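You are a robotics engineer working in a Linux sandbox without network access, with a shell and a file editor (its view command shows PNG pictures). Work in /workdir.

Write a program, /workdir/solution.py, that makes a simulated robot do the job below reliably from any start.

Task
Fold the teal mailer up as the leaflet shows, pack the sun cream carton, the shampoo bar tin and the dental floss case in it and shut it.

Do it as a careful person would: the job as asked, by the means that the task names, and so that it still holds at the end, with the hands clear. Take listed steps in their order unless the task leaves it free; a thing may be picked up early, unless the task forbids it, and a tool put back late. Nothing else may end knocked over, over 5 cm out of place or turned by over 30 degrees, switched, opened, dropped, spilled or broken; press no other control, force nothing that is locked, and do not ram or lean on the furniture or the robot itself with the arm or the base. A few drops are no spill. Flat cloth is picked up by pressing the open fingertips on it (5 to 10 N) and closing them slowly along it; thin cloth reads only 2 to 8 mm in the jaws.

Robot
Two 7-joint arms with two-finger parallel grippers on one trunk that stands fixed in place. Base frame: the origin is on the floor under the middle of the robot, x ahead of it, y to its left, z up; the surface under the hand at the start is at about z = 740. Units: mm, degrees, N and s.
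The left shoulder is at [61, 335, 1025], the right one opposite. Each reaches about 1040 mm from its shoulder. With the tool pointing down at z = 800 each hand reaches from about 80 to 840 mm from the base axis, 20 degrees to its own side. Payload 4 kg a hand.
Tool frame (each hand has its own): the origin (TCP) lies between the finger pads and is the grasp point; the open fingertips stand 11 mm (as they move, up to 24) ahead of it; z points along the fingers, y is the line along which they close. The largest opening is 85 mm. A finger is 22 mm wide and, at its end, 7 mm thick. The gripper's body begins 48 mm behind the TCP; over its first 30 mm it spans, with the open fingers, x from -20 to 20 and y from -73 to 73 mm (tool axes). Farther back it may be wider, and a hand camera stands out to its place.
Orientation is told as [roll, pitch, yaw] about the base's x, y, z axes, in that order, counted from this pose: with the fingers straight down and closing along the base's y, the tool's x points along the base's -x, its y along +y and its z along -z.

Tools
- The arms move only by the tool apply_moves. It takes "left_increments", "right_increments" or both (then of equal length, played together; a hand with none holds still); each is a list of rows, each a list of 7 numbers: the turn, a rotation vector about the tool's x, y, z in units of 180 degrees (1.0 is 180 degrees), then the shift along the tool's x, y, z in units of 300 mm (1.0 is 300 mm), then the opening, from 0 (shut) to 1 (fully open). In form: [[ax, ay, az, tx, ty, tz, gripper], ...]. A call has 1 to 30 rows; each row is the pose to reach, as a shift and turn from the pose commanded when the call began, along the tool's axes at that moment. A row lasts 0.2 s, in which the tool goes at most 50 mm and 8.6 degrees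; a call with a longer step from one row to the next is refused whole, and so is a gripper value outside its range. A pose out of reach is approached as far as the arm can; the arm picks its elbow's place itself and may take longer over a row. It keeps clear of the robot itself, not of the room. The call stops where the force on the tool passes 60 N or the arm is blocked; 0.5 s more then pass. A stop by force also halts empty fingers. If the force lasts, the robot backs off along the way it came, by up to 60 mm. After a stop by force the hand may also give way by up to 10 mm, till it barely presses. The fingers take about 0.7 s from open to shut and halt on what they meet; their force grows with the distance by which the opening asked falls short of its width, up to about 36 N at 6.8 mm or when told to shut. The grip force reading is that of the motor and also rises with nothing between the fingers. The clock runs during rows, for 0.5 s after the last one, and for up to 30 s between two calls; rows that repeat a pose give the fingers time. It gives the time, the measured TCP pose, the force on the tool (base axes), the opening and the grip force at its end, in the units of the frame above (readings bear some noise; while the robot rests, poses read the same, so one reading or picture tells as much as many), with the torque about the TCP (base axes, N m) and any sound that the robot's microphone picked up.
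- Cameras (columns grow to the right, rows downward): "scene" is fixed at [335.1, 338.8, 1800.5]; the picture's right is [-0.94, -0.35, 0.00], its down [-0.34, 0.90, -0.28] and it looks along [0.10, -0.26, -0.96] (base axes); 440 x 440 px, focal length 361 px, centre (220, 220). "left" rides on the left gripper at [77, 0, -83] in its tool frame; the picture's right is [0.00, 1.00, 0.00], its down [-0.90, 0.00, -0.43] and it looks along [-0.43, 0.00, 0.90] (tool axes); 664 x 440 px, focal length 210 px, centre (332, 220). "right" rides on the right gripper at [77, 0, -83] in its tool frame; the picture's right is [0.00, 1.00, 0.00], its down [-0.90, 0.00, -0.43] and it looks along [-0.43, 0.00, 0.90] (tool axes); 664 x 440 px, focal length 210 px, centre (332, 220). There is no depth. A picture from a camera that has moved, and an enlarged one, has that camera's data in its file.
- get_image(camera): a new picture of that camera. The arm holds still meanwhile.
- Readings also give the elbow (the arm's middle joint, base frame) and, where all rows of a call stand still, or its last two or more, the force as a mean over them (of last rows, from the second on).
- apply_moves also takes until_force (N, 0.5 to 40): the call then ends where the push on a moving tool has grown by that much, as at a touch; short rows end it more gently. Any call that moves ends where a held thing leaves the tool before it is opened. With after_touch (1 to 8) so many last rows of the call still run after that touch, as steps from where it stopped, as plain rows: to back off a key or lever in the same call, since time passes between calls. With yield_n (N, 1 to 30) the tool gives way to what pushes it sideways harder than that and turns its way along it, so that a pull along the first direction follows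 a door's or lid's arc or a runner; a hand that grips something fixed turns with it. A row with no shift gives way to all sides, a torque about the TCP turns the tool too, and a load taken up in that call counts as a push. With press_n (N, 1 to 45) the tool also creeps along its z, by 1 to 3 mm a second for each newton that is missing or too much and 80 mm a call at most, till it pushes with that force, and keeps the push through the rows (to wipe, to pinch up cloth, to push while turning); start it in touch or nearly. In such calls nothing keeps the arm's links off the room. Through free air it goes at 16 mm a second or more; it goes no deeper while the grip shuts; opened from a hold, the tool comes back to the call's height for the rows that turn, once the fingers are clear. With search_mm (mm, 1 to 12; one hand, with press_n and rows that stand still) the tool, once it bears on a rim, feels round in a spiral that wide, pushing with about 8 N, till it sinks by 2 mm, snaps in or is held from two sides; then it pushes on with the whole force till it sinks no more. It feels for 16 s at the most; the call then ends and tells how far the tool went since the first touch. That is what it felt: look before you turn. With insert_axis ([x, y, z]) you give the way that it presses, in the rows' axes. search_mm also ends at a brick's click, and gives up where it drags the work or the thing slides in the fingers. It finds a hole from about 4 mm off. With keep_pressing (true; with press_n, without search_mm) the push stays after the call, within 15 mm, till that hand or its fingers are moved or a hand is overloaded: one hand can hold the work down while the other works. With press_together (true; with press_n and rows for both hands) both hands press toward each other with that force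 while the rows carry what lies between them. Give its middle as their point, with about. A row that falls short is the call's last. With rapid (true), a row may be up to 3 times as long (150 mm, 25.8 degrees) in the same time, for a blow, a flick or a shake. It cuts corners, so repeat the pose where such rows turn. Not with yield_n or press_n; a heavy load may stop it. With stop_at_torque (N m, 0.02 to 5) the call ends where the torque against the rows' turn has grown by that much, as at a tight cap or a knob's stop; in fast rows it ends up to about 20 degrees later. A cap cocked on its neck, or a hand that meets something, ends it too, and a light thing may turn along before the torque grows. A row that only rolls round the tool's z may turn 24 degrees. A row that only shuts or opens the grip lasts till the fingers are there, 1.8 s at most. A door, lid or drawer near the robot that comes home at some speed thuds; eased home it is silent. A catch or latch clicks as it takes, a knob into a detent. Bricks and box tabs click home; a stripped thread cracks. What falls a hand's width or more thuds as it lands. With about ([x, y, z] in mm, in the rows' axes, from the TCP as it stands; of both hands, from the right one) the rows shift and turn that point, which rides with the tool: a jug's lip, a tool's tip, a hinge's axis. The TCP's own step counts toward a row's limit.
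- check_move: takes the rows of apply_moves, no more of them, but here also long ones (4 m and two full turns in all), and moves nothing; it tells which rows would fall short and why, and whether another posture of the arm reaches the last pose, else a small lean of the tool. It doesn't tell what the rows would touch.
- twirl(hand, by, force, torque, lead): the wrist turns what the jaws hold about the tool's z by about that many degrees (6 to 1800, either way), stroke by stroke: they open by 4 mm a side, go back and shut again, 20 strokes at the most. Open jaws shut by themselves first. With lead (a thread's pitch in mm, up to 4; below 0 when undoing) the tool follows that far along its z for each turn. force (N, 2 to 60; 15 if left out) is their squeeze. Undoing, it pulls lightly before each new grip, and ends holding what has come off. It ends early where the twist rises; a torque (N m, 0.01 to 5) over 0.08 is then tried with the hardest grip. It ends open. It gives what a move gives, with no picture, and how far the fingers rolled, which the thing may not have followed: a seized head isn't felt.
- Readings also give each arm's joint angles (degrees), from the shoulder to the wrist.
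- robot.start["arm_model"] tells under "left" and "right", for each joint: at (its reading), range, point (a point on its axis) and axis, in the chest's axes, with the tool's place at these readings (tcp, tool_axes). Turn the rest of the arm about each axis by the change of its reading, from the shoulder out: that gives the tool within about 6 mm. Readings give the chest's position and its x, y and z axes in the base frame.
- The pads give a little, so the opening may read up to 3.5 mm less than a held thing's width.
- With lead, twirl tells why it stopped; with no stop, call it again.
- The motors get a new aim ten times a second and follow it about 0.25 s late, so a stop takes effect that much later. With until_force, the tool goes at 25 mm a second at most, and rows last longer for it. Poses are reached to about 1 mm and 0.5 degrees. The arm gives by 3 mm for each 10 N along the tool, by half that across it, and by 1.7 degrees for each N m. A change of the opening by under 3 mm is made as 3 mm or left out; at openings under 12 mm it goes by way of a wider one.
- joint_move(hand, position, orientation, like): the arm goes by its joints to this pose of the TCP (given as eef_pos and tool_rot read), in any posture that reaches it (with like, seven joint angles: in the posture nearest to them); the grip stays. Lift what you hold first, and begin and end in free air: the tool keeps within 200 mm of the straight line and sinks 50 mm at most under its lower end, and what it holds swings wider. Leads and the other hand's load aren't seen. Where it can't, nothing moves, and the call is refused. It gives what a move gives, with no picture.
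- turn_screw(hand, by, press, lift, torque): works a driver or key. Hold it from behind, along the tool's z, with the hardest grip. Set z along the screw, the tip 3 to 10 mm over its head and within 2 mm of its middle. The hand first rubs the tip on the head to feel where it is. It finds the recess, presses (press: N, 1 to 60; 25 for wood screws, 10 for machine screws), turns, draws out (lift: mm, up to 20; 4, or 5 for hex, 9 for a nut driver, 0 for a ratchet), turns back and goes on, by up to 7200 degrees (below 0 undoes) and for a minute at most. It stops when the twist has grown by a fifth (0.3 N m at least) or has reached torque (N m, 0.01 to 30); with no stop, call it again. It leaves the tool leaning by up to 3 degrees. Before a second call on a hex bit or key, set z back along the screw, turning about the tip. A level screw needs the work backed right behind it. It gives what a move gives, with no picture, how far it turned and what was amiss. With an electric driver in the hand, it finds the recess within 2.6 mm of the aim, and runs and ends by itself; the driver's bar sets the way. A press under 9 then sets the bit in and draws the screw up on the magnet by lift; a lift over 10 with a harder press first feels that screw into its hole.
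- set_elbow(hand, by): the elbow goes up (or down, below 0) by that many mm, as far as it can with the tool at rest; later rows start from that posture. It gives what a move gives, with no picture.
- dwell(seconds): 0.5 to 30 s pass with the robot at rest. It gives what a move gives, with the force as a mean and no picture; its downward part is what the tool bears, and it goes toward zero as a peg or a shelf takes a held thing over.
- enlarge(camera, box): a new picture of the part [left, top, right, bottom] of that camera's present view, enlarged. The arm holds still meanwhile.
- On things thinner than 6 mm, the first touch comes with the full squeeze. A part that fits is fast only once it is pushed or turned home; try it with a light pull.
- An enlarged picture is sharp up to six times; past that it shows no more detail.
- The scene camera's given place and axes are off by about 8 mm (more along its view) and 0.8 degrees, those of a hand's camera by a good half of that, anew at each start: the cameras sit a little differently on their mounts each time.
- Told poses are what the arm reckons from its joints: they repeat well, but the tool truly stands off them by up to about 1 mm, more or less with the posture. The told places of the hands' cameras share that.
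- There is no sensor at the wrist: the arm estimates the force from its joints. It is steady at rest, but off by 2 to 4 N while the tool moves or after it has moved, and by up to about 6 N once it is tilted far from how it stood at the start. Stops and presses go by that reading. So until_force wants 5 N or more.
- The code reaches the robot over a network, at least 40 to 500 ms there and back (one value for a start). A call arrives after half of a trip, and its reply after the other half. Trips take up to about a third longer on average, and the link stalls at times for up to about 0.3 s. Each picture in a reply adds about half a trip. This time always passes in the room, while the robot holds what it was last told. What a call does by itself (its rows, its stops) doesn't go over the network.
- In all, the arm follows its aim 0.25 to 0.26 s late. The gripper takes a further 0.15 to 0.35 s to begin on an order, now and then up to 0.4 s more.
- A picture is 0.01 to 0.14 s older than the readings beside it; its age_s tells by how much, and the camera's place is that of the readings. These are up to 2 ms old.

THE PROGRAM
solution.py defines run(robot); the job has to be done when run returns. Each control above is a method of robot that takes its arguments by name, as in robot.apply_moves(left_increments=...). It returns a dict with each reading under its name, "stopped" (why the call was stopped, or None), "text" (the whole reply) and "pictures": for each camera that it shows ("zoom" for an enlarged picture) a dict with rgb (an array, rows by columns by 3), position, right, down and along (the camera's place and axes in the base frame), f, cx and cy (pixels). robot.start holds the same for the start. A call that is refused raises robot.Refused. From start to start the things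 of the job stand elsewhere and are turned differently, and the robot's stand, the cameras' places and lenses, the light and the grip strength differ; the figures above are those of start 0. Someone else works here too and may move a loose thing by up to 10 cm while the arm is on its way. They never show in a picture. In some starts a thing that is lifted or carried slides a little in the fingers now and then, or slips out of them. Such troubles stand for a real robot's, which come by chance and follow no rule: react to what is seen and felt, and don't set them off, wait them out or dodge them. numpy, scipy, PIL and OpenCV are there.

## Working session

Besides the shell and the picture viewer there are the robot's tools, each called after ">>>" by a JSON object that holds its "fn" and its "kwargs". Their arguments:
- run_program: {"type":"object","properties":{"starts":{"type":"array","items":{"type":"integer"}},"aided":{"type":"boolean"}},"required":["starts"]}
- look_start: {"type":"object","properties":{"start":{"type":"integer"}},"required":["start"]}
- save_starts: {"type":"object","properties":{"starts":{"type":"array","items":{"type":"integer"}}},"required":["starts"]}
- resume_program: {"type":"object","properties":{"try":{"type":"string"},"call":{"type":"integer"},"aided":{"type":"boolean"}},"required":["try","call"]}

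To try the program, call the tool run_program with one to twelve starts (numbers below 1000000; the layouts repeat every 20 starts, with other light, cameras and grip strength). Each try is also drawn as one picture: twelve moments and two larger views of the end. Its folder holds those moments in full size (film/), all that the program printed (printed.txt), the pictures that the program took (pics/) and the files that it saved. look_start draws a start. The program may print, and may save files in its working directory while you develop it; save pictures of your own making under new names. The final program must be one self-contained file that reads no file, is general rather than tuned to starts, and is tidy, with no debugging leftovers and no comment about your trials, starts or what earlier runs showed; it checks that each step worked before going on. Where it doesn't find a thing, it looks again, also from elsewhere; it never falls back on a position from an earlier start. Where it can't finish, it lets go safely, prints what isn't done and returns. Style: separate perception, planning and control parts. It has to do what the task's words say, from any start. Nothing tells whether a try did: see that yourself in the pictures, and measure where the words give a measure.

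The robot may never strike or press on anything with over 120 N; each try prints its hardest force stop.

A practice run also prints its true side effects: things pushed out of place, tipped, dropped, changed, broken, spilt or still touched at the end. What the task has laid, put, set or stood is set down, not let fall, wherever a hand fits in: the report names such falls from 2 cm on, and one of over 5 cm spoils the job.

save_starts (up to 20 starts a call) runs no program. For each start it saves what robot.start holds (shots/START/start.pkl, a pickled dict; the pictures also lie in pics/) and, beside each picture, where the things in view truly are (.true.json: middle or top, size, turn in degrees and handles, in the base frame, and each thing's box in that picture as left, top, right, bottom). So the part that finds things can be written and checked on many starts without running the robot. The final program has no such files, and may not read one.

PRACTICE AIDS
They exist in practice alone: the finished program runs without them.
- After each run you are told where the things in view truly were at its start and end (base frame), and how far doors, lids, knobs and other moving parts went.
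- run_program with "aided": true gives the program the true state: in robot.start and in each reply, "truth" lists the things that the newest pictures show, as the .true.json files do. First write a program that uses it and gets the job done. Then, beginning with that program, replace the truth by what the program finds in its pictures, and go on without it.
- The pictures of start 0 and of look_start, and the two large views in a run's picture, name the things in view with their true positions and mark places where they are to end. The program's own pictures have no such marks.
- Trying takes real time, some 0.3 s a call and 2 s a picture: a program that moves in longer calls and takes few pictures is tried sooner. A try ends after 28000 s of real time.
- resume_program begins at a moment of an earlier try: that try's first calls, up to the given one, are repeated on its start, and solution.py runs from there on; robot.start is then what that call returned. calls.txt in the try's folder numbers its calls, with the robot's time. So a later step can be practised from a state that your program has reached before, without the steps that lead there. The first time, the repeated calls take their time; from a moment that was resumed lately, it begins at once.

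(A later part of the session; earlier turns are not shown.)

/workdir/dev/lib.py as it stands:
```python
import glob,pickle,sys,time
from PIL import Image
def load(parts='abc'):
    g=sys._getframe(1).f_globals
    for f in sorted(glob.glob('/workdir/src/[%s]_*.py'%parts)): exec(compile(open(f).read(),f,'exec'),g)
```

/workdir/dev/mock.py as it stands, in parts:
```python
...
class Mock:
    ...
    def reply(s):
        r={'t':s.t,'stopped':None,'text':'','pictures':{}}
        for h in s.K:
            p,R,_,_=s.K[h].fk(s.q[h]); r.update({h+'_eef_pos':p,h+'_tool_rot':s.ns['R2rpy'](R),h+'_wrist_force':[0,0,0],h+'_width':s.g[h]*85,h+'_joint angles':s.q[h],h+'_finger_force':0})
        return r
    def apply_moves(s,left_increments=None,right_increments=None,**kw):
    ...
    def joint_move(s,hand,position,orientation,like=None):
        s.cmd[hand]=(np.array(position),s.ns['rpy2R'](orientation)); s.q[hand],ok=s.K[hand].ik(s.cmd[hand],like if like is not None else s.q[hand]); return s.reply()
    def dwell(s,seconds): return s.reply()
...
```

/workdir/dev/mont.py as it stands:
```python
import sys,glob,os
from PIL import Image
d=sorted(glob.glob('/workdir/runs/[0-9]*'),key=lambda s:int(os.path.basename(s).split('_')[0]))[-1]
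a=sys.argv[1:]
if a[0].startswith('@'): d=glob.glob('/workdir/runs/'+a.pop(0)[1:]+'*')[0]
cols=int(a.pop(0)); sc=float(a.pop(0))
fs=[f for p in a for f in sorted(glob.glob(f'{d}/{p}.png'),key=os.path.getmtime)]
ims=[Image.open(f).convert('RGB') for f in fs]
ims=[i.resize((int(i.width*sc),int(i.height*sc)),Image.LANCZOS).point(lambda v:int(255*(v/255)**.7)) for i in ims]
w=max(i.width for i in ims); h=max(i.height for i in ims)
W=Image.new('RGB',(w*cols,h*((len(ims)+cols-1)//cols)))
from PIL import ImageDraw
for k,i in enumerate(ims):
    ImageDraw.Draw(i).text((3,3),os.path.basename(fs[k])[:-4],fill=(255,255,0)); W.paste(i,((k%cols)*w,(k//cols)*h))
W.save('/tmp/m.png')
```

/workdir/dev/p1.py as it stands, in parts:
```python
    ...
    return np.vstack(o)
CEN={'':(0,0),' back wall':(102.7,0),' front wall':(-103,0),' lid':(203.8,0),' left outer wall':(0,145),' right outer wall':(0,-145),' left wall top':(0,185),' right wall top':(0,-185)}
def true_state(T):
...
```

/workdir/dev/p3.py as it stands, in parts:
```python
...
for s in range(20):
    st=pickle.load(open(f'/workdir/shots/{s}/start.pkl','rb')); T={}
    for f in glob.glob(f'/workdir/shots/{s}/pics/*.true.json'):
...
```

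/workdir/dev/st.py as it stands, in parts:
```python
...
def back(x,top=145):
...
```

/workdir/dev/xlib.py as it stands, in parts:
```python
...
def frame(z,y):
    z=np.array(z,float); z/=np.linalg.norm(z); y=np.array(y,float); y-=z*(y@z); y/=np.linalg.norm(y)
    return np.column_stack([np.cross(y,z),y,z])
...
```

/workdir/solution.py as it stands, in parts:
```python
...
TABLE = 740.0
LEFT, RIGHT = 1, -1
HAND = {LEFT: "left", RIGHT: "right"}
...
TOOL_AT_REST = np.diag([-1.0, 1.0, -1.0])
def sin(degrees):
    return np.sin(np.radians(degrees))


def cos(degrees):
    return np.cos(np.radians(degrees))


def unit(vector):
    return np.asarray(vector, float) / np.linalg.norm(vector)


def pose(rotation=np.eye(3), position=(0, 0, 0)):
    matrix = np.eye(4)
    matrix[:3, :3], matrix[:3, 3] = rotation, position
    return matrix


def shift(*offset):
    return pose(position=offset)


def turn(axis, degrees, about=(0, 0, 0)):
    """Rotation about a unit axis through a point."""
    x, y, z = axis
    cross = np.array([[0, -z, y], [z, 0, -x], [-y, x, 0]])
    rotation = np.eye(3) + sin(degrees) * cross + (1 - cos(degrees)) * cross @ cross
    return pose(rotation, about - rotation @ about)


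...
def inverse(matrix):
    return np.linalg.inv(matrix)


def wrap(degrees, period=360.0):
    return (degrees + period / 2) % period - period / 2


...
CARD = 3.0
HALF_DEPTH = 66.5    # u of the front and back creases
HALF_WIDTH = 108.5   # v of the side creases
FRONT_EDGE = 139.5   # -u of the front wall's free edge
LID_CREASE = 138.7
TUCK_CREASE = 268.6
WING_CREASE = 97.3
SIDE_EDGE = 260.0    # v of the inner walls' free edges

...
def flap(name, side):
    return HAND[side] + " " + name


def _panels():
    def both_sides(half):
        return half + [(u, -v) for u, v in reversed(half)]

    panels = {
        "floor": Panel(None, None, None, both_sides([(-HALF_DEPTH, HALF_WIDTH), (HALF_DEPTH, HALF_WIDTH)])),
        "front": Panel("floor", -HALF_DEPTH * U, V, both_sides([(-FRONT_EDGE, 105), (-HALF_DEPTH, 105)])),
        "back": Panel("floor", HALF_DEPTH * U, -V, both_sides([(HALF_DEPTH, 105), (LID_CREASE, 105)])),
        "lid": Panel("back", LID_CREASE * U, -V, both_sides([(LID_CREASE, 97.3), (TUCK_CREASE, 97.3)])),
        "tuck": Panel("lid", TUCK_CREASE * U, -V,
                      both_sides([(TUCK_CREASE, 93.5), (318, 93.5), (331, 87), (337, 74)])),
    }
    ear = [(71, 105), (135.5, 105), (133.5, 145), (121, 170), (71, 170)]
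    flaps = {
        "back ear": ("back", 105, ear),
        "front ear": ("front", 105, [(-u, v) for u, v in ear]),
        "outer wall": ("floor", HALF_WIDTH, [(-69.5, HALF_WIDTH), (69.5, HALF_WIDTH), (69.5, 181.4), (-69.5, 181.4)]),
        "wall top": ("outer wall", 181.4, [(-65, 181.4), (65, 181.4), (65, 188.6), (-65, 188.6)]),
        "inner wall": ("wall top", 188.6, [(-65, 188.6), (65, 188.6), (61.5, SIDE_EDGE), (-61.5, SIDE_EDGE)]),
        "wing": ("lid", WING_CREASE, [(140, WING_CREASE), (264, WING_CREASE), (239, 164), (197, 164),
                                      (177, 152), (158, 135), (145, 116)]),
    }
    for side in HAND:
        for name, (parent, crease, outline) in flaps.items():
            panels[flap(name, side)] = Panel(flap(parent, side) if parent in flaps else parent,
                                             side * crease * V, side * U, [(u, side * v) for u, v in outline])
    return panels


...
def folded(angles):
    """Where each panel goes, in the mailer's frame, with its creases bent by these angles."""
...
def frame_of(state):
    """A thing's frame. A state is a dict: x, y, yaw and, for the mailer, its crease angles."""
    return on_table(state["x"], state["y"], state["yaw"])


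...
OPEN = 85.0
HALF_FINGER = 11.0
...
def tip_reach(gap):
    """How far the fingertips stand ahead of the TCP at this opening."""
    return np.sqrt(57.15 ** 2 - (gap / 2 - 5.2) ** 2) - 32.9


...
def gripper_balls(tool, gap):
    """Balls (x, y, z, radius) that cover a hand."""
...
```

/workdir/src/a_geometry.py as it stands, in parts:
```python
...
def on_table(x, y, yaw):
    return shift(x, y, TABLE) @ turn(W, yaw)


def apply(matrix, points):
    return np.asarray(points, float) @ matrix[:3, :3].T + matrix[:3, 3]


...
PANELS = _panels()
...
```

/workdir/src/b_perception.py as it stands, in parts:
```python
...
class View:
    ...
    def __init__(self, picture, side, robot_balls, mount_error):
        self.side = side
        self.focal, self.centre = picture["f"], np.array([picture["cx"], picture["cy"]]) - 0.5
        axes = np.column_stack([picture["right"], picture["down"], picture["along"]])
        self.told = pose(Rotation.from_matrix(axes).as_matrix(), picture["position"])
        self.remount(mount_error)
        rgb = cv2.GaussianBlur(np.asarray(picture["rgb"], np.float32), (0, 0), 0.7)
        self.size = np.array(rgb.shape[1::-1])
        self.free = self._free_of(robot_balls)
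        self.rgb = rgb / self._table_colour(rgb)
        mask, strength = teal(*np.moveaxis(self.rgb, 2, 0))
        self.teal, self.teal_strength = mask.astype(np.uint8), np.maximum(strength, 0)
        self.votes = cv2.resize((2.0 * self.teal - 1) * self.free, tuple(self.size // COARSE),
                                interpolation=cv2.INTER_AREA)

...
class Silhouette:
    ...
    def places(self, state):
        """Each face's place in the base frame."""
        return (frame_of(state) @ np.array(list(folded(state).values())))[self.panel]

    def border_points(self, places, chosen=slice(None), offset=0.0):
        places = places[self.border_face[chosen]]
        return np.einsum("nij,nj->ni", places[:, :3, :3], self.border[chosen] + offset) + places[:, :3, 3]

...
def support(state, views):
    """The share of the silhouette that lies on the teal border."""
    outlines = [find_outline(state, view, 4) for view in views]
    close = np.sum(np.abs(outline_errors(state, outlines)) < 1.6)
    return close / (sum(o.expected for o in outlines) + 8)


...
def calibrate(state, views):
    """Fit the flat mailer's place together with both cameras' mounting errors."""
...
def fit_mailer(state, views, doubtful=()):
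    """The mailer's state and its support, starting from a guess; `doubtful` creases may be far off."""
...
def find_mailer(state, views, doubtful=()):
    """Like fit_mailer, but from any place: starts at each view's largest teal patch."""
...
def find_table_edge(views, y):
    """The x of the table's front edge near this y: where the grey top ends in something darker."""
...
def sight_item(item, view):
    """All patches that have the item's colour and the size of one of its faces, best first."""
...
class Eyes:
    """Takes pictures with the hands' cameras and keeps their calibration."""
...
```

View /workdir/runs/003_start16/leaf.png

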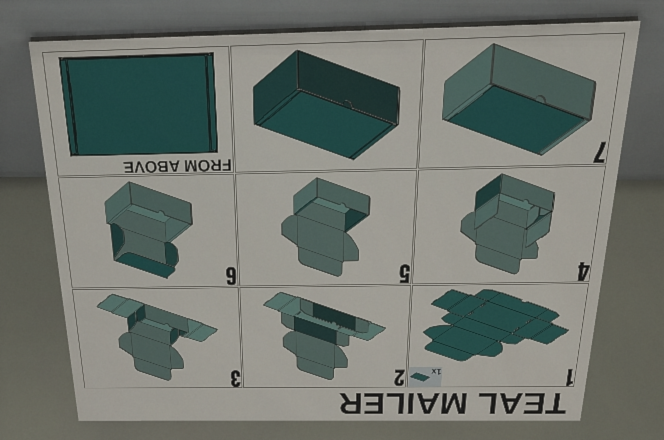

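```bash
cd /workdir && ls runs | head -50 | tr '\n' ' '; python3 dev/lv.py 031 | cut -c1-170 | tail -32; cat dev/e17.py
```

```text
002_start16 003_start16 004_start16 005_start16 006_start16 007_start16 008_start1 009_start1 010_start1 011_start1 012_start1 013_start1 014_start1 015_start1 016_start0 017_start0 018_start1 019_start0 020_start3 021_start8 022_start3 023_start6 024_start3 025_start3 026_start3 027_start3 028_start3 029_start3 030_start3 031_start3 032_start16 032_start8 033_start13 033_start19 033_start26 033_start4 034_start15 034_start16 carried t=379 R [-68 -40 36] F[-1 2 -4] w3 B=90 F=90 lFE=90 lI=92 lW=87 rBE=90 rFE=90 rG=80 rI=96 rO=90 rW=84 [-2 1 2] yaw -60
carried t=381 R [-68 -38 36] F[-1 0 -3] w3  [-1 3 2] yaw -30
carried t=383 R [-67 -38 36] F[0 2 -1] w3  [0 2 2] yaw 0
lid t=395 L [72 0 86] F[2 -2 2] w82 R [-67 0 49] F[0 0 -5] w60 Lid=-11 lBE=90 lG=81 [0 2 2] yaw 0
lid t=396 L [53 1 85] F[3 -3 3] w83 R [-67 0 49] F[-1 0 -4] w60 Lid=7 [-1 2 2] yaw 0
lid t=397 L [47 0 82] F[4 -3 4] w83 R [-67 0 49] F[-2 0 -4] w60 Lid=20 [-2 2 2] yaw 0
lid t=399 L [46 -1 81] F[10 -1 14] w86 R [-70 0 49] F[-5 1 -4] w60 Lid=23 lG=83 rG=83 rW=86 [-5 1 1] yaw 0
lid t=400 L [40 0 72] F[2 -3 5] w81 R [-68 0 49] F[-2 1 -4] w60 Lid=46 T=56 lG=88 rG=88 [-3 2 1] yaw 0
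lid t=402 L [38 0 72] F[2 -2 5] w78 R [-68 0 49] F[-1 1 -4] w60 Lid=48 [-3 2 1] yaw 0
B up t=404 L [37 0 72] F[0 -2 5] w78 R [-81 1 153] F[0 2 -4] w60 T=60 lW=91 rI=93 [-4 2 1] yaw 0
T t=406 L [37 0 70] F[-1 -1 2] w85 R [-74 0 132] F[0 2 -3] w60 Lid=50 T=80 [-4 2 1] yaw 0
T t=407 L [37 0 71] F[-1 -1 2] w77 R [-62 0 119] F[-2 2 -2] w60 T=96 [-3 2 1] yaw 0
T t=408 L [37 0 71] F[0 -1 2] w77 R [-47 1 112] F[0 2 -3] w60 Lid=52 T=111 [0 2 1] yaw 0
58 t=410 L [38 0 69] F[3 -2 0] w75 R [-51 0 94] F[-2 1 -2] w60 Lid=58 T=108 [3 1 1] yaw 0
63 t=412 L [37 0 69] F[4 -2 6] w76 R [-53 0 91] F[0 3 -5] w60 T=106 [3 1 1] yaw 0
69 t=413 L [37 0 67] F[3 -2 7] w74 R [-57 1 92] F[0 1 -4] w60 Lid=63 T=104 [1 2 1] yaw 0
B away t=414 L [36 0 67] F[3 -2 7] w74 R [-122 0 139] F[2 0 -5] w60 lI=89 [0 2 1] yaw 0
90 t=416 L [37 1 57] F[0 -1 4] w67 R [-122 1 139] F[3 -1 -5] w60 Lid=86 T=94 [-1 2 1] yaw 0
pressed t=417 L [38 1 54] F[0 0 4] w64 R [-122 1 139] F[3 0 -5] w60 Lid=91 T=89 [-1 2 1] yaw 0
off t=425 L [83 1 143] F[0 0 1] w67 R [-122 1 139] F[2 1 -5] w60  [-1 2 1] yaw 0
t=425 L [83 1 143] F[0 0 1] w67 R [-122 1 139] F[2 1 -5] w60  [-1 2 1] yaw 0
later t=447 L [83 1 143] F[0 0 1] w67 R [-122 1 139] F[2 1 -5] w60 lO=90 [-1 2 1] yaw 0
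def run(robot):
    x=X(robot); x.o=np.array([450,121,740.]); x.M=np.eye(3)
    if getattr(robot,'mock',None) is True: x.home('left',park(x,1)); x.home('right',park(x,-1)); grab(x,-1)
    else: x.scene=x.look()['pictures']['scene']; x.cmd['right']=hold_pose(x,-1)
    x.mv('left',(np.array([450,480,950.]),x.cmd['left'][1]),step=45)
    for a in (30,60,90): carry(x,-1,(450,121),a)
    x.grip('right',.5,2); x.mv('right',[hold_pose(x,-1,.5,90),(np.array([450,-120,980.]),aim(side(-1,40),[0,0,1]))],step=45)
    x.look(); shut(x)
    x.look(); x.log(); x.zoom('e',(0,0,50),200); x.look('l','left'); x.look('r','right'); x.look(); x.upd(x.robot.dwell(seconds=20)); x.log('later')
```

```bash
cd /workdir && ls runs/032_start8 | tr '\n' ' ' && python3 dev/mont.py @032_start8 2 1 s1_right s2_left s3_left s3_right s4_right s6_right
```

```text
calls.txt film film.png log.txt pics printed.txt q.txt s1.pkl s1.png s1_left.pkl s1_left.png s1_right.pkl s1_right.png s2.pkl s2.png s2_left.pkl s2_left.png s2_right.pkl s2_right.png s3.pkl s3.png s3_left.pkl s3_left.png s3_right.pkl s3_right.png s4.pkl s4.png s4_left.pkl s4_left.png s4_right.pkl s4_right.png s5.pkl s5.png s5_left.pkl s5_left.png s5_right.pkl s5_right.png s6.pkl s6.png s6_left.pkl s6_left.png s6_right.pkl s6_right.png s7.pkl s7.png s7_left.pkl s7_left.png s7_right.pkl s7_right.png solution.py 
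```

View /tmp/m.png

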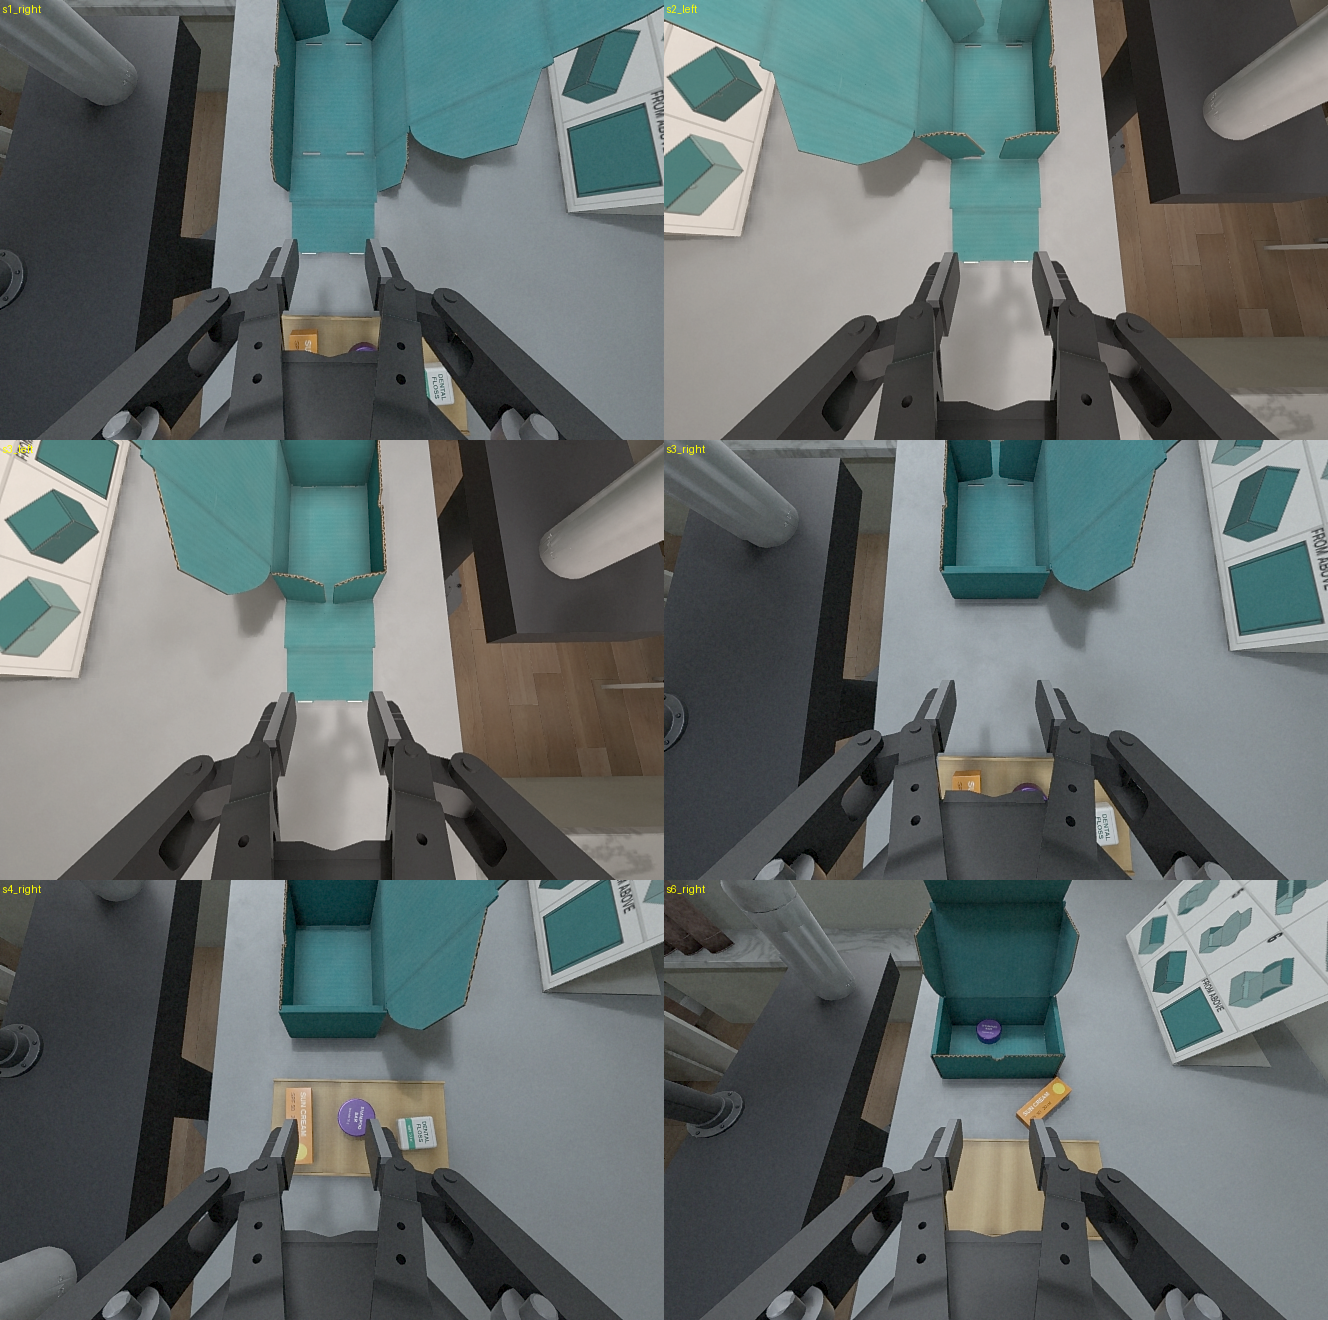

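```bash
cd /workdir && grep -ho "stopped in row.*" runs/*/log.txt runs/*/printed.txt runs/*/calls.txt 2>/dev/null | sed 's/row [0-9]*/row N/' | cut -c1-260 | sort | uniq -c | sort -rn | head; head -c 600 runs/032_start8/calls.txt; python3 - <<'E'
import json,glob,numpy as np
for s in range(20):
    d={}
    for f in glob.glob(f'/workdir/shots/{s}/pics/*.true.json'):
        for t in json.load(open(f))['things']: d[t['name']]=t
    if s==0: print([k for k in d if 'teal' not in k])
    print(s,*[(k[:6],[int(v) for v in t['centre']],[int(v) for v in t['size']],int(t['yaw'])) for k,t in d.items() if k in('toiletry board',) or 'leaf' in k], [int(v) for v in d['teal mailer']['centre'][:2]] if 'teal mailer' in d else '',d.get('teal mailer',{}).get('yaw'))
E
```

```text
      5 stopped in row N (left hand): the held thing left the tool; the commanded pose is now the measured one 
      4 stopped in row N (right hand): the force on the tool changed by as much as was asked; the commanded pose now lies on the row's line, as far along as the tool got 
      3 stopped in row N (right hand): the held thing left the tool; the commanded pose is now the measured one 
      2 stopped in row N (right hand): the arm was blocked; the commanded pose is now the measured one 
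      1 stopped in row N (right hand): the force on the tool passed its limit at 69 N (the readings are from after the stop); the commanded pose is now the measured one 
      1 stopped in row N (right hand): the force on the tool passed its limit at 60 N (the readings are from after the stop); the commanded pose is now the measured one 
      1 stopped in row N (right hand): the force on the tool changed by as much as was asked; the commanded pose now lies on the row's line, as far along as the tool got
      1 stopped in row N (left hand): the held thing left the tool; the commanded pose is now the measured one
      1 stopped in row N (left hand): the force on the tool changed by as much as was asked; the commanded pose now lies on the row's line, as far along as the tool got 
1 14.2 s joint_move
2 17.9 s joint_move
3 20.7 s apply_moves
4 22.7 s apply_moves
5 23.9 s apply_moves
6 26.5 s apply_moves
7 28.2 s apply_moves
8 28.3 s get_image
9 31.4 s apply_moves
10 32.1 s apply_moves
11 34.0 s apply_moves
12 36.8 s apply_moves
13 39.4 s apply_moves
14 45.0 s dwell
15 48.2 s apply_moves
16 52.7 s apply_moves
17 52.8 s get_image
18 56.4 s apply_moves
19 58.4 s apply_moves
20 59.9 s apply_moves
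21 60.0 s get_image
22 62.0 s apply_moves
23 64.2 s apply_moves
24 65.8 s apply_moves
25 68.2 s apply_moves
26 71.4 s apply_moves
27 74.3 s apply_moves
28 75.9 s apply_moves
29 77.3['sun cream carton', 'shampoo bar tin', 'dental floss case', 'toiletry board']
0 ('toilet', [417, -216, 745], [140, 260, 10], -79) [355, 145] -99.0
1 ('toilet', [477, -302, 745], [140, 260, 10], -73) [427, 112] -105.0
2 ('toilet', [573, -206, 745], [140, 260, 10], 1) [430, 208] -113.0
3 ('toilet', [436, -183, 745], [140, 260, 10], -91) [399, 183] -119.0
4 ('toilet', [514, -152, 745], [140, 260, 10], -89) [474, 240] -61.0
5 ('toilet', [507, -202, 745], [140, 260, 10], -86) [402, 168] -120.0
6 ('toilet', [432, -224, 745], [140, 260, 10], -98) [366, 186] -75.0
7 ('toilet', [429, -200, 745], [140, 260, 10], -80) [402, 225] -113.0
8 ('toilet', [489, -119, 745], [140, 260, 10], -91) [448, 259] -91.0
9 ('toilet', [501, -158, 745], [140, 260, 10], 93) [448, 204] -73.0
10 ('toilet', [503, -224, 745], [140, 260, 10], 86) [441, 236] -111.0
11 ('toilet', [514, -195, 745], [140, 260, 10], -83) [431, 229] -75.0
12 ('toilet', [511, -183, 745], [140, 260, 10], -83) [455, 180] -68.0
13 ('toilet', [406, -169, 745], [140, 260, 10], -90) [422, 194] -64.0
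14 ('toilet', [472, -187, 745], [140, 260, 10], -79) [403, 198] -63.0
15 ('toilet', [582, -282, 745], [140, 260, 10], -107) [387, 108] -98.0
16 [391, 260] -99.0
17 ('toilet', [557, -235, 745], [140, 260, 10], -88) [421, 118] -103.0
18 [443, 238] -85.0
19 ('toilet', [511, -284, 745], [140, 260, 10], -99) [391, 73] -109.0
```

```bash
cd /workdir/dev && cat > lay.py <<'E'
from lib import *; load()
import json
EDGES=[222,250,255,222,315,250,207,235,285,290,270,300,300,240,270,262,262,285,295,210]
ims=[]
for s in range(20):
    st=pickle.load(open(f'/workdir/shots/{s}/start.pkl','rb')); p=st['pictures']['scene']
    yy,xx=np.meshgrid(np.arange(700,-500,-4.),np.arange(1100,150,-4.)); P=np.stack([xx,yy,0*xx+742],-1)-p['position']
    px=np.stack([P@p['right'],P@p['down']],-1)/(P@p['along'])[...,None]*p['f']+[p['cx'],p['cy']]
    im=cv2.remap(np.asarray(p['rgb']),px.astype(np.float32),None,1)
    F=on_table(max(400,EDGES[s]+150),260,12)
    for n,pn in PANELS.items():
        if 'front' in n: continue
        q=apply(F,[(u,v,0) for u,v in pn.outline]); cv2.polylines(im,[np.c_[(700-q[:,1])/4,(1100-q[:,0])/4].round().astype(np.int32)],True,(255,0,0),1)
    cv2.putText(im,str(s),(3,14),0,.5,(255,255,0)); ims.append(im)
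Image.fromarray(np.vstack([np.hstack(ims[i:i+5]) for i in range(0,20,5)])).save('/tmp/m.png')
E
python3 lay.py
```

```text
(no output)
```

View /tmp/m.png

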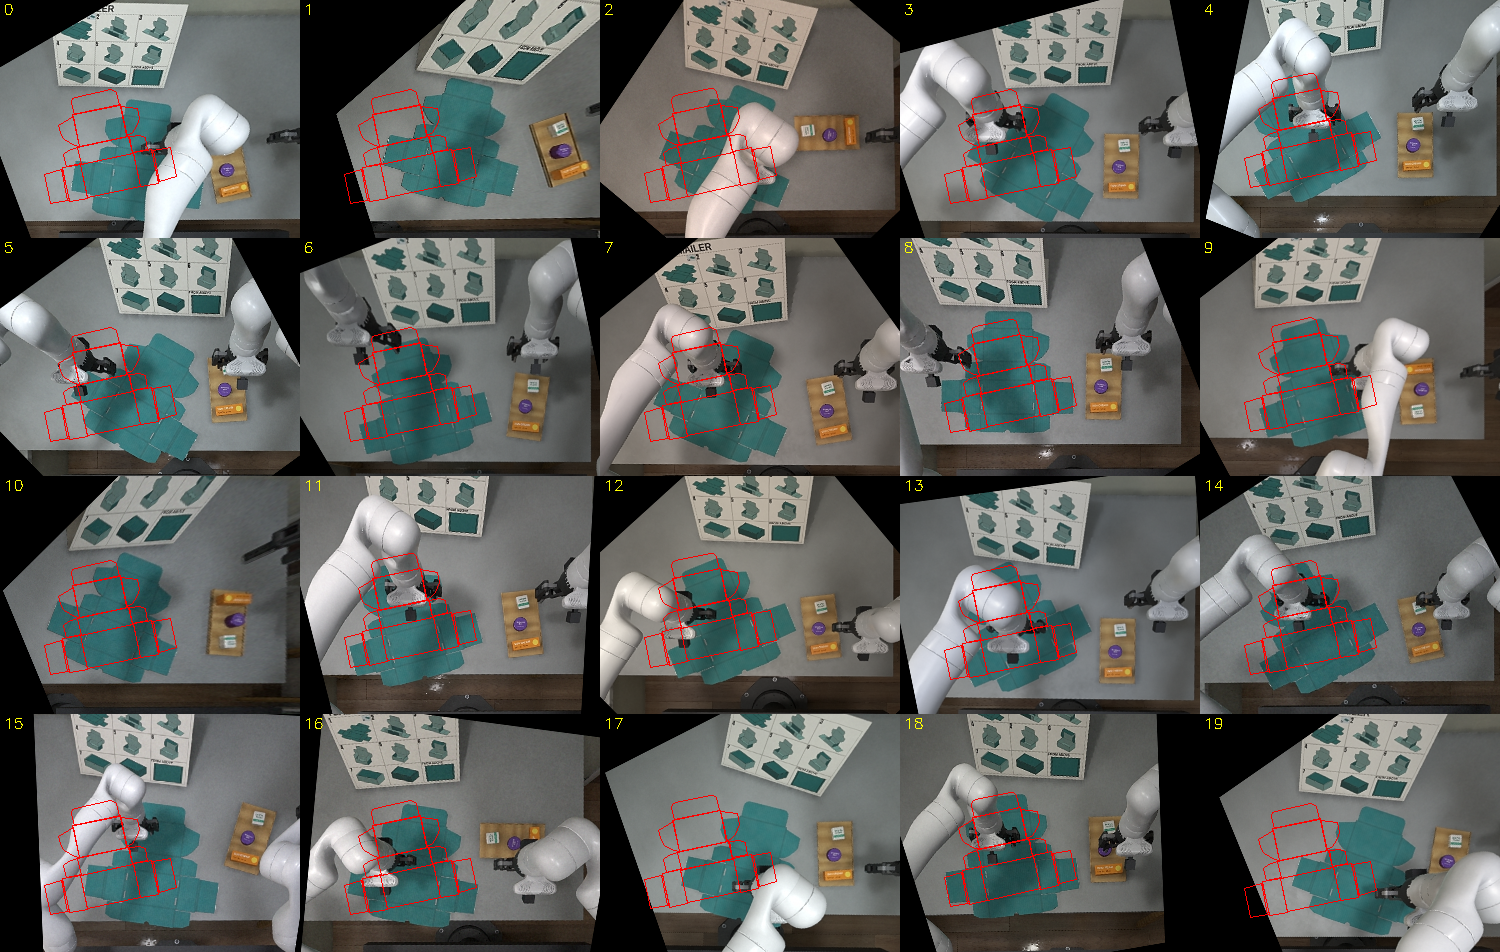

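```bash
cd /workdir/src && cat > c_plan.py <<'E'


# ======================================================================================
# Planning: the hands' strokes, in the mailer's frame unless told otherwise
# ======================================================================================

Way = namedtuple("Way", "tool gap")   # the TCP's pose and the opening (None keeps it)
# paths: {side: waypoints}; step: mm a row at most; settle: rows to stand still at the end
Stroke = namedtuple("Stroke", "paths step settle")


def stroke(side, path, step=30.0, settle=0):
    return Stroke({side: path}, step, settle)


def together(left, right, step=30.0, settle=0):
    return Stroke({LEFT: left, RIGHT: right}, step, settle)


def difference(start, end):
    """Shift and rotation vector (degrees) from one pose to another, in the first one's axes."""
    change = inverse(start) @ end
    return change[:3, 3], Rotation.from_matrix(change[:3, :3]).as_rotvec(degrees=True)


def between(start, end, share):
    offset, spin = difference(start.tool, end.tool)
    change = pose(Rotation.from_rotvec(spin * share, degrees=True).as_matrix(), offset * share)
    return Way(start.tool @ change, start.gap + (end.gap - start.gap) * share)


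def moved(matrix, way):
    return Way(matrix @ way.tool, way.gap)


def raised(way, height):
    return moved(shift(0, 0, height), way)


def backed(way, distance):
    return Way(way.tool @ shift(0, 0, -distance), way.gap)


def opened(way, gap):
    return Way(way.tool, gap)


def pointing(along, camera):
    """Tool axes with the fingers along one direction and the camera toward another."""
    z = unit(along)
    x = unit(camera - z * (camera @ z))
    return np.column_stack([x, np.cross(z, x), z])


def slanting(toward, degrees):
    """A direction that leans this far from straight down."""
    return unit(toward) * sin(degrees) - W * cos(degrees)


def heading(degrees):
    return np.array([cos(degrees), sin(degrees), 0])


def from_side(side, elevation):
    """The direction of fingers that come in from this side."""
    return slanting(-side * V, 90 - elevation)


def at(point, axes, gap):
    """The waypoint that has the TCP at a point."""
    return Way(pose(axes, point), gap)


def tips_at(point, axes, gap):
    """The waypoint that has a point midway between the fingertips."""
    return backed(at(point, axes, gap), tip_reach(gap))


def edge_at(point, axes, gap):
    """The waypoint that has the fingertips' corner away from the camera at a point."""
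    return tips_at(point + HALF_FINGER * axes[:, 0], axes, gap)


# ---- Where to look from (base frame) --------------------------------------------------

def lookout(x, y, height, toward, lean):
    """A waypoint above the table, with the fingers leaning toward the camera's heading."""
    axes = pointing(slanting(heading(toward), lean), slanting(heading(toward), lean + 90))
    return at([x, y, TABLE + height], axes, OPEN)


HOME = {LEFT: lookout(450, 480, 260, -90, 45), RIGHT: lookout(450, -130, 260, 90, 45)}
HOME_POSTURE = {LEFT: [-68, 46, -48, 78, -7, 88, 116], RIGHT: [-43, 33, -59, 108, -22, 48, 95]}
SURVEY = {LEFT: [lookout(500, 270, 310, -150, 12), lookout(430, 190, 310, 20, 0)],
          RIGHT: [lookout(450, 70, 300, 150, 12), lookout(420, 60, 300, -20, 0)]}
ITEM_LOOKOUTS = [lookout(480, -230, 300, 90, 0), lookout(560, -60, 300, 150, 0), lookout(380, -330, 300, 30, 0)]


def beside(side, box):
    """Where an idle hand waits, with the mailer in view."""
    return lookout(np.clip(box["x"], 420, 480), np.clip(box["y"], 100, 310) + side * 250, 240, -side * 90, 50)


# ---- The front wall: its edge is slid out over the table's edge and lifted from below ---

NEAREST_EDGE = 194.0   # a finger that dips below the table any nearer would meet the robot's stand
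LIFT_POINT = np.array([-FRONT_EDGE, -40, 0])


def overhanging_edge(table_edge):
    """The x at which the blank's front edge is wanted."""
    return max(NEAREST_EDGE + 2, table_edge - 26)


def plan_drag(box, table_edge):
    """Push the flat blank by its side panels until it overhangs the table squarely (base frame)."""
    start = np.array([box["x"], box["y"], box["yaw"]])
    goal = np.array([overhanging_edge(table_edge) + FRONT_EDGE, box["y"] + 55 * sin(box["yaw"]), 0])
    travel = {side: apply(on_table(*start), side * 215 * V)[0] - goal[0] for side in HAND}

    def both(places, step, settle=0):
        paths = {}
        for side in HAND:
            behind = 1 if 0.87 * travel[side] + 0.13 * travel[-side] > 0 else -1
            axes = pointing(from_side(side, 76), -side * V)
            paths[side] = [moved(on_table(*(start + share * (goal - start))), tips_at([behind * u, side * 212, w], axes, 0))
                           for share, u, w in places]
        return Stroke(paths, step, settle)

    return [both([(0, 85, 80)], 45), both([(0, 85, 12)], 30), both([(0, 85, 2.6)], 4),
            both([(share, 68, 2.6) for share in np.linspace(0, 1, 11)], 12, settle=2),
            both([(1, 80, 6), (1, 80, 120)], 30)]


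def pinning(height):
    """The left hand's place for pinning the floor down."""
    return tips_at([45, -30, height], pointing(slanting([-1, -0.8, 0], 45), W), 0)


def plan_front(table_u):
    """Strokes that get ready, fold the front wall over and let it spring back."""
    def finger(u, w, lean=12):
        u = min(u, table_u - 3) if w < 2 else u
        return edge_at(np.array([u, LIFT_POINT[1], w]), pointing(slanting(U, lean), -U), 0)

    def on_wall(angle):
        u, _, w = apply(folded({"front": angle})["front"], (-HALF_DEPTH - 52) * U)
        return finger(u, w, 0)

    lift = [(-143, 8), (-138, -20), (-130, -20), (-129, -8), (-128, 0), (-127, 2), (-122, 10), (-115, 20),
            (-105, 28), (-92, 35)]
    ready = [together([pinning(110), pinning(40)], [finger(-148, 130), finger(-148, 60)], 45),
             stroke(LEFT, [pinning(13)])]
    fold = [stroke(RIGHT, [finger(u, w) for u, w in lift], settle=1),
            stroke(RIGHT, [on_wall(angle) for angle in (90, 100, 110, 120, 130, 140, 148)], settle=2)]
    leave = [stroke(RIGHT, [on_wall(angle) for angle in range(148, 79, -10)] + [finger(-100, 55, 0), finger(-100, 150, 0)]),
             stroke(LEFT, [pinning(110)])]
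    return ready, fold, leave


# ---- Holding the mailer by its front wall ---------------------------------------------

FRONT_HINGE = np.array([-HALF_DEPTH, 0, CARD / 2])


def front_grasp(side):
    return at([-HALF_DEPTH, side * 48, 58], pointing(from_side(side, 68), -side * V), 51)


def tipping(side, degrees, pivot):
    """Tips this side of the mailer up, about a line `pivot` mm to the other side."""
    return turn(side * U, degrees, -side * pivot * V)


# ---- The back wall: tipping the blank frees a lid wing, by which the lid is swung over --

def plan_back(grasp, box):
    """Strokes that take the wing, fold the back wall over and let go; the right hand has `grasp`."""
    def holder(tip=0.0, give=0.0):
        return moved(tipping(LEFT, tip, 263) @ turn(V, -give, FRONT_HINGE), grasp)

    def on_wing(back, lid, wing=0.0, tip=0.0, gap=0.0):
        floor = tipping(LEFT, tip, 263) @ turn(V, 0.44 * tip, FRONT_HINGE)
        panel = folded({"back": back, "lid": lid, "left wing": wing})["left wing"]
        return moved(floor @ panel, at([213, 148, CARD / 2], pointing(-V, U), gap))

    def swing(keys, settle):
        return together([on_wing(back, lid, wing, tip) for back, lid, wing, tip, _ in keys],
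                        [holder(tip, give) for _, _, _, tip, give in keys], settle=settle)

    # keys: angles of the back wall, lid and wing, the blank's tip and the front wall's give
    phases = [[(40 * k, 8 * min(1, 3 * k), 10 * k, 18 * (1 - k), 0) for k in np.linspace(0, 1, 7)[1:]],
              [(back, 8 * (90 - back) / 50, 10 * (90 - back) / 50, 0, 0) for back in range(50, 91, 10)],
              [(back, 0.9 * (90 - back), 0, 0, (back - 90) / 4) for back in range(100, 131, 10)],
              [(back, 0.9 * (90 - back), 0, 0, 10) for back in (138, 145)]]
    begun = box.get("back", 0) + box.get("lid", 0) > 15
    tip = 0 if begun else 18
    wing = on_wing(box["back"], box["lid"], gap=60) if begun else on_wing(0, 0, tip=tip, gap=60)
    take = [stroke(LEFT, [raised(backed(wing, 70), 60)], 45), stroke(RIGHT, [holder(tip)], 10, settle=1),
            stroke(LEFT, [backed(wing, 70), wing])]
    fold = [swing(keys, 1) for keys in phases[begun:]]
    last = on_wing(85, -25, gap=60)
    leave = [swing([(back, -25 - 0.41 * (back - 85), 0, 0, 0) for back in range(145, 84, -10)], 1),
             stroke(LEFT, [last], settle=2), stroke(LEFT, [backed(last, 80)])]
    return take, fold, leave


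# ---- Ears and wings: one finger sweeps the flap round, then both crease it --------------

def plan_ear(side, end):
    """Fold in an ear of the back wall (end +1) or of the front wall (end -1)."""
    def finger(inward, v, gap):
        axes = pointing(from_side(side, np.interp(v, [140, 150, 190], [15, 20, 30])), W)
        return tips_at([end * (HALF_DEPTH - inward + gap / 2), side * v, 40], axes, gap)

    def path(*points):
        return [finger(*point) for point in points]

    return [stroke(side, path((-48, 200, 85), (-48, 148, 85)), 45),
            stroke(side, path((-15, 148, 85), (15, 146, 85), (34, 131, 85), (44, 107, 85), (40, 84, 85), (33, 67, 70)), 15),
            stroke(side, path((24, 60, 36), (18, 60, 19.4)), 5, settle=3),
            stroke(side, path((48, 62, 49.5), (48, 112, 51), (48, 190, 85)), 15)]


def plan_wing(side):
    lid = folded({"back": 89, "lid": -18})["lid"]
    axes = pointing([-sin(15), -side * cos(15), 0], U)

    def path(*points):
        return [moved(lid, tips_at([LID_CREASE + 62, side * (WING_CREASE + out), CARD / 2 + inward - gap / 2], axes, gap))
                for inward, out, gap in points]

    sweep = [(-10, 52, 85), (22, 48, 85), (42, 32, 85), (50, 4, 85)]
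    return [stroke(side, path((-40, 120, 85), (-40, 52, 85)), 45),
            stroke(side, path(*sweep, (44, -21, 85), (35, -38, 70)), 15),
            stroke(side, path((24, -43, 36), (12.7, -45, 14.2)), 5, settle=3),
            stroke(side, path((48, -43, 55), (48, 7, 57), (48, 85, 85)), 15)]


def plan_tuck(side):
    """Strokes that take the tuck flap by its end, and fold it over and let go."""
    def on_tuck(angle, gap=0.0):
        panel = folded({"back": 89, "lid": -22, "tuck": angle})["tuck"]
        return moved(panel, at([TUCK_CREASE + 45, side * 74, CARD / 2], pointing([-sin(35), -side * cos(35), 0], U), gap))

    take = [stroke(side, [backed(on_tuck(0, 60), 90), on_tuck(0, 60)], 45)]
    fold = [stroke(side, [on_tuck(angle) for angle in range(8, 113, 8)], settle=2),
            stroke(side, [on_tuck(angle) for angle in np.linspace(112, 60, 7)[1:]]),
            stroke(side, [on_tuck(60, 30)], settle=1), stroke(side, [backed(on_tuck(60, 30), 90)])]
    return take, fold


# ---- The side walls -------------------------------------------------------------------

WALL_U = -8.0   # where along a side wall the fingers work


def wall_finger(side, v, w, elevation, gap=0.0):
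    """The waypoint that has the finger nearer to the floor's middle at v, w."""
    point = [WALL_U, side * (v + gap / 2 * sin(elevation)), w - gap / 2 * cos(elevation)]
    return tips_at(point, pointing(from_side(side, elevation), U), gap)


def under_wall(side, angle):
    """The shut fingers under a side panel that stands at this angle."""
    v, w = HALF_WIDTH + 123 * cos(angle) + 6 * sin(angle), CARD / 2 + 123 * sin(angle) - 6 * cos(angle)
    return wall_finger(side, v, w, max(25, angle - 40))


def plan_raise_flat_wall(side, grasp):
    """The holding hand tips the mailer so that the fingers get under its side panel, which they raise."""
    tip, height, elevation = (tipping(side, 10, 110), 45, 20) if side == LEFT else (tipping(side, 14, 263), 58, 25)
    return [stroke(side, [wall_finger(side, 280, 130, 25), wall_finger(side, 295, 75, 25)], 45),
            stroke(-side, [moved(tip, grasp)], 10),
            stroke(side, [wall_finger(side, v, height, elevation) for v in (270, 215)]),
            stroke(-side, [grasp], 10),
            stroke(side, [under_wall(side, angle) for angle in (35, 50, 65, 78, 90)], 15)]


def plan_lower_wall(side):
    return [stroke(side, [under_wall(side, angle) for angle in (70, 50, 35)]
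                   + [wall_finger(side, 290, 80, 25), wall_finger(side, 290, 170, 30)])]


def plan_raise_creased_wall(side):
    return [stroke(side, [wall_finger(side, 290, 170, 30), wall_finger(side, 280, 70, 25), under_wall(side, 30)], 45),
            stroke(side, [under_wall(side, angle) for angle in (35, 50, 65, 78, 90)], 15)]


def plan_steady_ears(side):
    """Strokes that draw the back wall upright by its ear and press both ears down, and that let go."""
    def on_ear(back, height):
        u, _, w = apply(folded({"back": back})["back"], [HALF_DEPTH + 67.4, 0, 33.5])
        return tips_at([u - 38, side * 107, w + height], pointing(-W, -side * V), 76)

    press = [(66, 0), (72, -1.5), (78, -2), (83, -2), (87, -2)]
    return ([stroke(side, [on_ear(66, 90), on_ear(66, 8)], 45),
             stroke(side, [on_ear(*key) for key in press], 5, settle=2)],
            [stroke(side, [on_ear(87, 90)])])


def plan_roll(side):
    """One finger keeps the outer wall upright while the other rolls the inner wall in and down."""
    def path(*points):
        return [wall_finger(side, *point) for point in points]

    low = wall_finger(side, 100, 7, 90, 10)
    return [stroke(side, path((88, 120, 55, 20), (74, 112, 60, 55)), 10),
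            stroke(side, path((62, 95, 66, 64), (57, 79, 70, 61)), 10),
            stroke(side, path((58, 64, 75, 56), (63, 52, 80, 49)), 6),
            stroke(side, path((74.5, 36, 90, 38), (74.5, 7, 90, 38)), 6),
            stroke(side, path((86, 7, 90, 25)), 5, settle=2),
            stroke(side, [opened(low, 0)], 4, settle=4),
            stroke(side, [opened(low, 42)], settle=3),
            stroke(side, path((84, 100, 90, 42)))]


def plan_seat(side):
    """Press on the wall's top until its tabs are home in the floor."""
    def on_top(w):
        return tips_at([WALL_U, side * 104, w], pointing(-W, U), 0)

    return [stroke(side, [on_top(100)], settle=1), stroke(side, [on_top(80)]),
            stroke(side, [on_top(62)], 2, settle=3), stroke(side, [on_top(120)])]


# ---- Packing --------------------------------------------------------------------------

PLACES = {TIN: (-23, 27), FLOSS: (31, 27), CARTON: (4, -38)}   # u, v on the mailer's floor
PACKING_LEAN = 8.0   # keeps the wrist off the lid


def item_grasp(centre, floor, camera, width, spare):
    """Fingers `spare` mm wider than a thing, their tips just above what it lies on."""
    axes = pointing(slanting(-heading(camera), PACKING_LEAN), heading(camera))
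    return opened(tips_at([*centre, floor + 5], axes, width), width + spare)


def above(seen, camera):
    """A waypoint (base frame) that has the camera right over a thing."""
    x, y = seen.centre - 77 * heading(camera)[:2]
    return lookout(x, y, 170, camera, 0)


def outline_points(seen):
    """Points (base frame) on a thing's top."""
    length, width, height = seen.size
    grid = [(a * length, b * width, seen.floor + height) for a in np.linspace(-0.45, 0.45, 9) for b in (-0.45, 0, 0.45)]
    return apply(on_table(*seen.centre, seen.heading), grid)


def choose_grasp(item, seen, obstacles):
    """The camera's heading and the width to grasp at which the hand best clears these points."""
    length, width, _ = seen.size
    if item.round and length == width:
        options = [(camera, width) for camera in range(0, 171, 15)]
    else:
        options = [(seen.heading, width)] + [(seen.heading + 90, length)] * (length < 60)
    options = [(wrap(camera - 90, 180) + 90, across) for camera, across in options]

    def merit(option):
        way = item_grasp(seen.centre, TABLE + seen.floor, *option, 20)
        balls = gripper_balls(way.tool, way.gap)
        room = np.linalg.norm(balls[:, None, :3] - obstacles, axis=2) - balls[:, 3:]
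        return min(room.min(), 4) + 0.3 * option[1] - 0.02 * abs(option[0] - 120)

    return max(options, key=merit)


def plan_place(item, width):
    """Strokes that bring a thing in over the right wall and set it down, and that leave."""
    u, v = PLACES[item]
    down = opened(item_grasp((u, v), CARD - 0.5, 180, width, 0), 0)
    high = raised(down, 105)
    return ([stroke(RIGHT, [moved(shift(0, -260 - v, 0), high), high, raised(down, 20)], 35),
             stroke(RIGHT, [down], 6, settle=1)],
            [stroke(RIGHT, [opened(down, width + 10)], settle=2), stroke(RIGHT, [opened(raised(down, 125), None)], 40)])


# ---- Shutting: the left hand closes the lid from behind, the right one guides the tuck in -

def on_lid(angle, slack=0.0, press=0.0, short=0.0):
    """One finger behind the back wall and the other on the lid."""
    upper = apply(folded({"back": 90, "lid": angle})["lid"], [LID_CREASE + 55, 0, press])
    span = upper - [68 + slack, 0, 45]
    gap, dive = min(np.linalg.norm(span), 84), max(10, np.degrees(np.arctan2(-span[0], span[2])))
    across = np.array([-sin(dive), 0, cos(dive)])
    return backed(tips_at(upper - across * gap / 2, pointing(slanting(-U, 90 - dive), -V), gap), short)


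def plan_shut():
    """Strokes that shut the lid, and that leave."""
    def guide(u, w):
        return edge_at(np.array([u, 0, w]), pointing(slanting(U, 75), W), 60)

    def on_tuck(angle):
        u, _, w = apply(folded({"back": 90, "lid": 54, "tuck": angle})["tuck"], (TUCK_CREASE + 50) * U)
        return guide(u, w)

    shut = [together([raised(on_lid(-24, short=90), 80), on_lid(-24, short=90), on_lid(-24, short=15)],
                     [guide(-150, 130), guide(-130, 50), guide(-80, 40)], 45),
            stroke(RIGHT, [guide(-73.7, 40)], 5)]
    shut += [stroke(LEFT, [on_lid(angle, slack=3)], 8) for angle in (-10, 10, 25, 40, 54)]
    shut += [stroke(LEFT, [on_lid(55)], settle=1), stroke(RIGHT, [guide(-135, 50), guide(-135, 150), on_tuck(45)])]
    shut += [stroke(RIGHT, [on_tuck(angle)], 8) for angle in (70, 90, 110)]
    shut += [together([on_lid(angle)], [guide(u, w)], step) for angle, u, w, step
             in ((58, -55, 85, 5), (63, -56, 84, 3), (69, -62, 83, 3))]
    shut += [stroke(RIGHT, [guide(-110, 90), guide(-130, 130)]),
             stroke(LEFT, [on_lid(80, slack=2), on_lid(90, slack=2)], 5),
             stroke(LEFT, [on_lid(90, slack=2, press=5)], 3, settle=3)]
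    return shut, [stroke(LEFT, [on_lid(90, slack=2, short=100)], 20)]
E
cat > d_control.py <<'E'


# ======================================================================================
# Control
# ======================================================================================

class Mishap(Exception):
    """A step did not go as planned."""


class Arms:
    """Moves the two hands through waypoints."""

    ROWS_PER_CALL = 30
    TURN_PER_ROW = 8.0

    def __init__(self, robot):
        self.robot = robot
        self.reading = robot.start
        self.clicks = 0
        self.loaded = set()   # the hands that have something between their fingers
        self.aim = {side: Way(self.tool(side), min(OPEN, self.width(side))) for side in HAND}

    def read(self, side, name):
        return np.array(self.reading[f"{HAND[side]}_{name}"], float)

    def tool(self, side):
        rotation = Rotation.from_euler("xyz", self.read(side, "tool_rot"), degrees=True).as_matrix()
        return pose(rotation @ TOOL_AT_REST, self.read(side, "eef_pos"))

    def width(self, side):
        return float(self.read(side, "width"))

    def twisted(self, side):
        """Whether the arm has got into a posture that leaves its joints little room."""
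        joints = self.read(side, "joint angles")
        return joints[5] < -15 or abs(joints[4]) > 100 or abs(joints[2]) > 100

    def picture(self, side):
        return self.robot.get_image(camera=HAND[side])["pictures"][HAND[side]]

    def _note(self, reply):
        self.reading = reply
        self.clicks += str(reply.get("heard", "")).count("click")

    def resync(self, side):
        """Take the measured pose as the commanded one."""
        self.aim[side] = Way(self.tool(side), self.aim[side].gap)

    def wait(self, seconds):
        self._note(self.robot.dwell(seconds=seconds))

    def jump(self, side, way, like):
        """Go by the joints, through free air, into a posture near the given one."""
        rpy = Rotation.from_matrix(way.tool[:3, :3] @ TOOL_AT_REST).as_euler("xyz", degrees=True)
        self._note(self.robot.joint_move(hand=HAND[side], position=way.tool[:3, 3].tolist(),
                                         orientation=rpy.tolist(), like=list(like)))
        self.resync(side)

    def _rows(self, paths, step):
        """Cut paths of equally many waypoints into rows that are short enough to play."""
        rows, last = [], {side: self.aim[side] for side in paths}
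        for ways in zip(*paths.values()):
            goals = {side: opened(way, last[side].gap if way.gap is None else way.gap) for side, way in zip(paths, ways)}
            count = 1
            for side, goal in goals.items():
                offset, spin = difference(last[side].tool, goal.tool)
                count = max(count, np.linalg.norm(offset) / step, np.linalg.norm(spin) / self.TURN_PER_ROW)
            count = int(np.ceil(count))
            rows += [{side: between(last[side], goals[side], (k + 1) / count) for side in paths} for k in range(count)]
            last = goals
        return rows

    def _send(self, rows, **options):
        """One call; tells why it was stopped, if it was."""
        increments = {}
        for side in rows[0]:
            steps = [(*difference(self.aim[side].tool, row[side].tool), row[side].gap) for row in rows]
            increments[f"{HAND[side]}_increments"] = [
                [*(spin / 180).tolist(), *(offset / 300).tolist(), float(np.clip(gap / OPEN, 0, 1))]
                for offset, spin, gap in steps]
        self._note(self.robot.apply_moves(**increments, **options))
        self.aim.update(rows[-1])
        for side in rows[0]:
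            offset, spin = difference(self.aim[side].tool, self.tool(side))
            yielding = 0.7 * np.linalg.norm(self.read(side, "wrist_force"))
            if self.reading["stopped"] or np.linalg.norm(offset) > 4 + yielding or np.linalg.norm(spin) > 4 + yielding:
                self.resync(side)
        return self.reading["stopped"]

    def _follow(self, paths, step, settle, **options):
        rows = self._rows(paths, step)
        rows += rows[-1:] * settle
        while rows:
            batch, rows = rows[:self.ROWS_PER_CALL], rows[self.ROWS_PER_CALL:]
            stopped = self._send(batch, **options)
            if stopped:
                harmless = "left the tool" in stopped and not any(HAND[side] + " hand" in stopped for side in self.loaded)
                if not harmless:
                    raise Mishap(stopped)
                rows = batch[int(re.search(r"row (\d+)", stopped).group(1)):] + rows
            rows = self._rows({side: [row[side] for row in rows] for side in paths}, 49.0)

    def play(self, strokes, frame=np.eye(4), **options):
        """Play strokes that are given in this frame."""
        for paths, step, settle in strokes:
            self._follow({side: [moved(frame, way) for way in path] for side, path in paths.items()},
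                         step, settle, **options)

    def go(self, side, way):
        self.play([stroke(side, [way], 45)])

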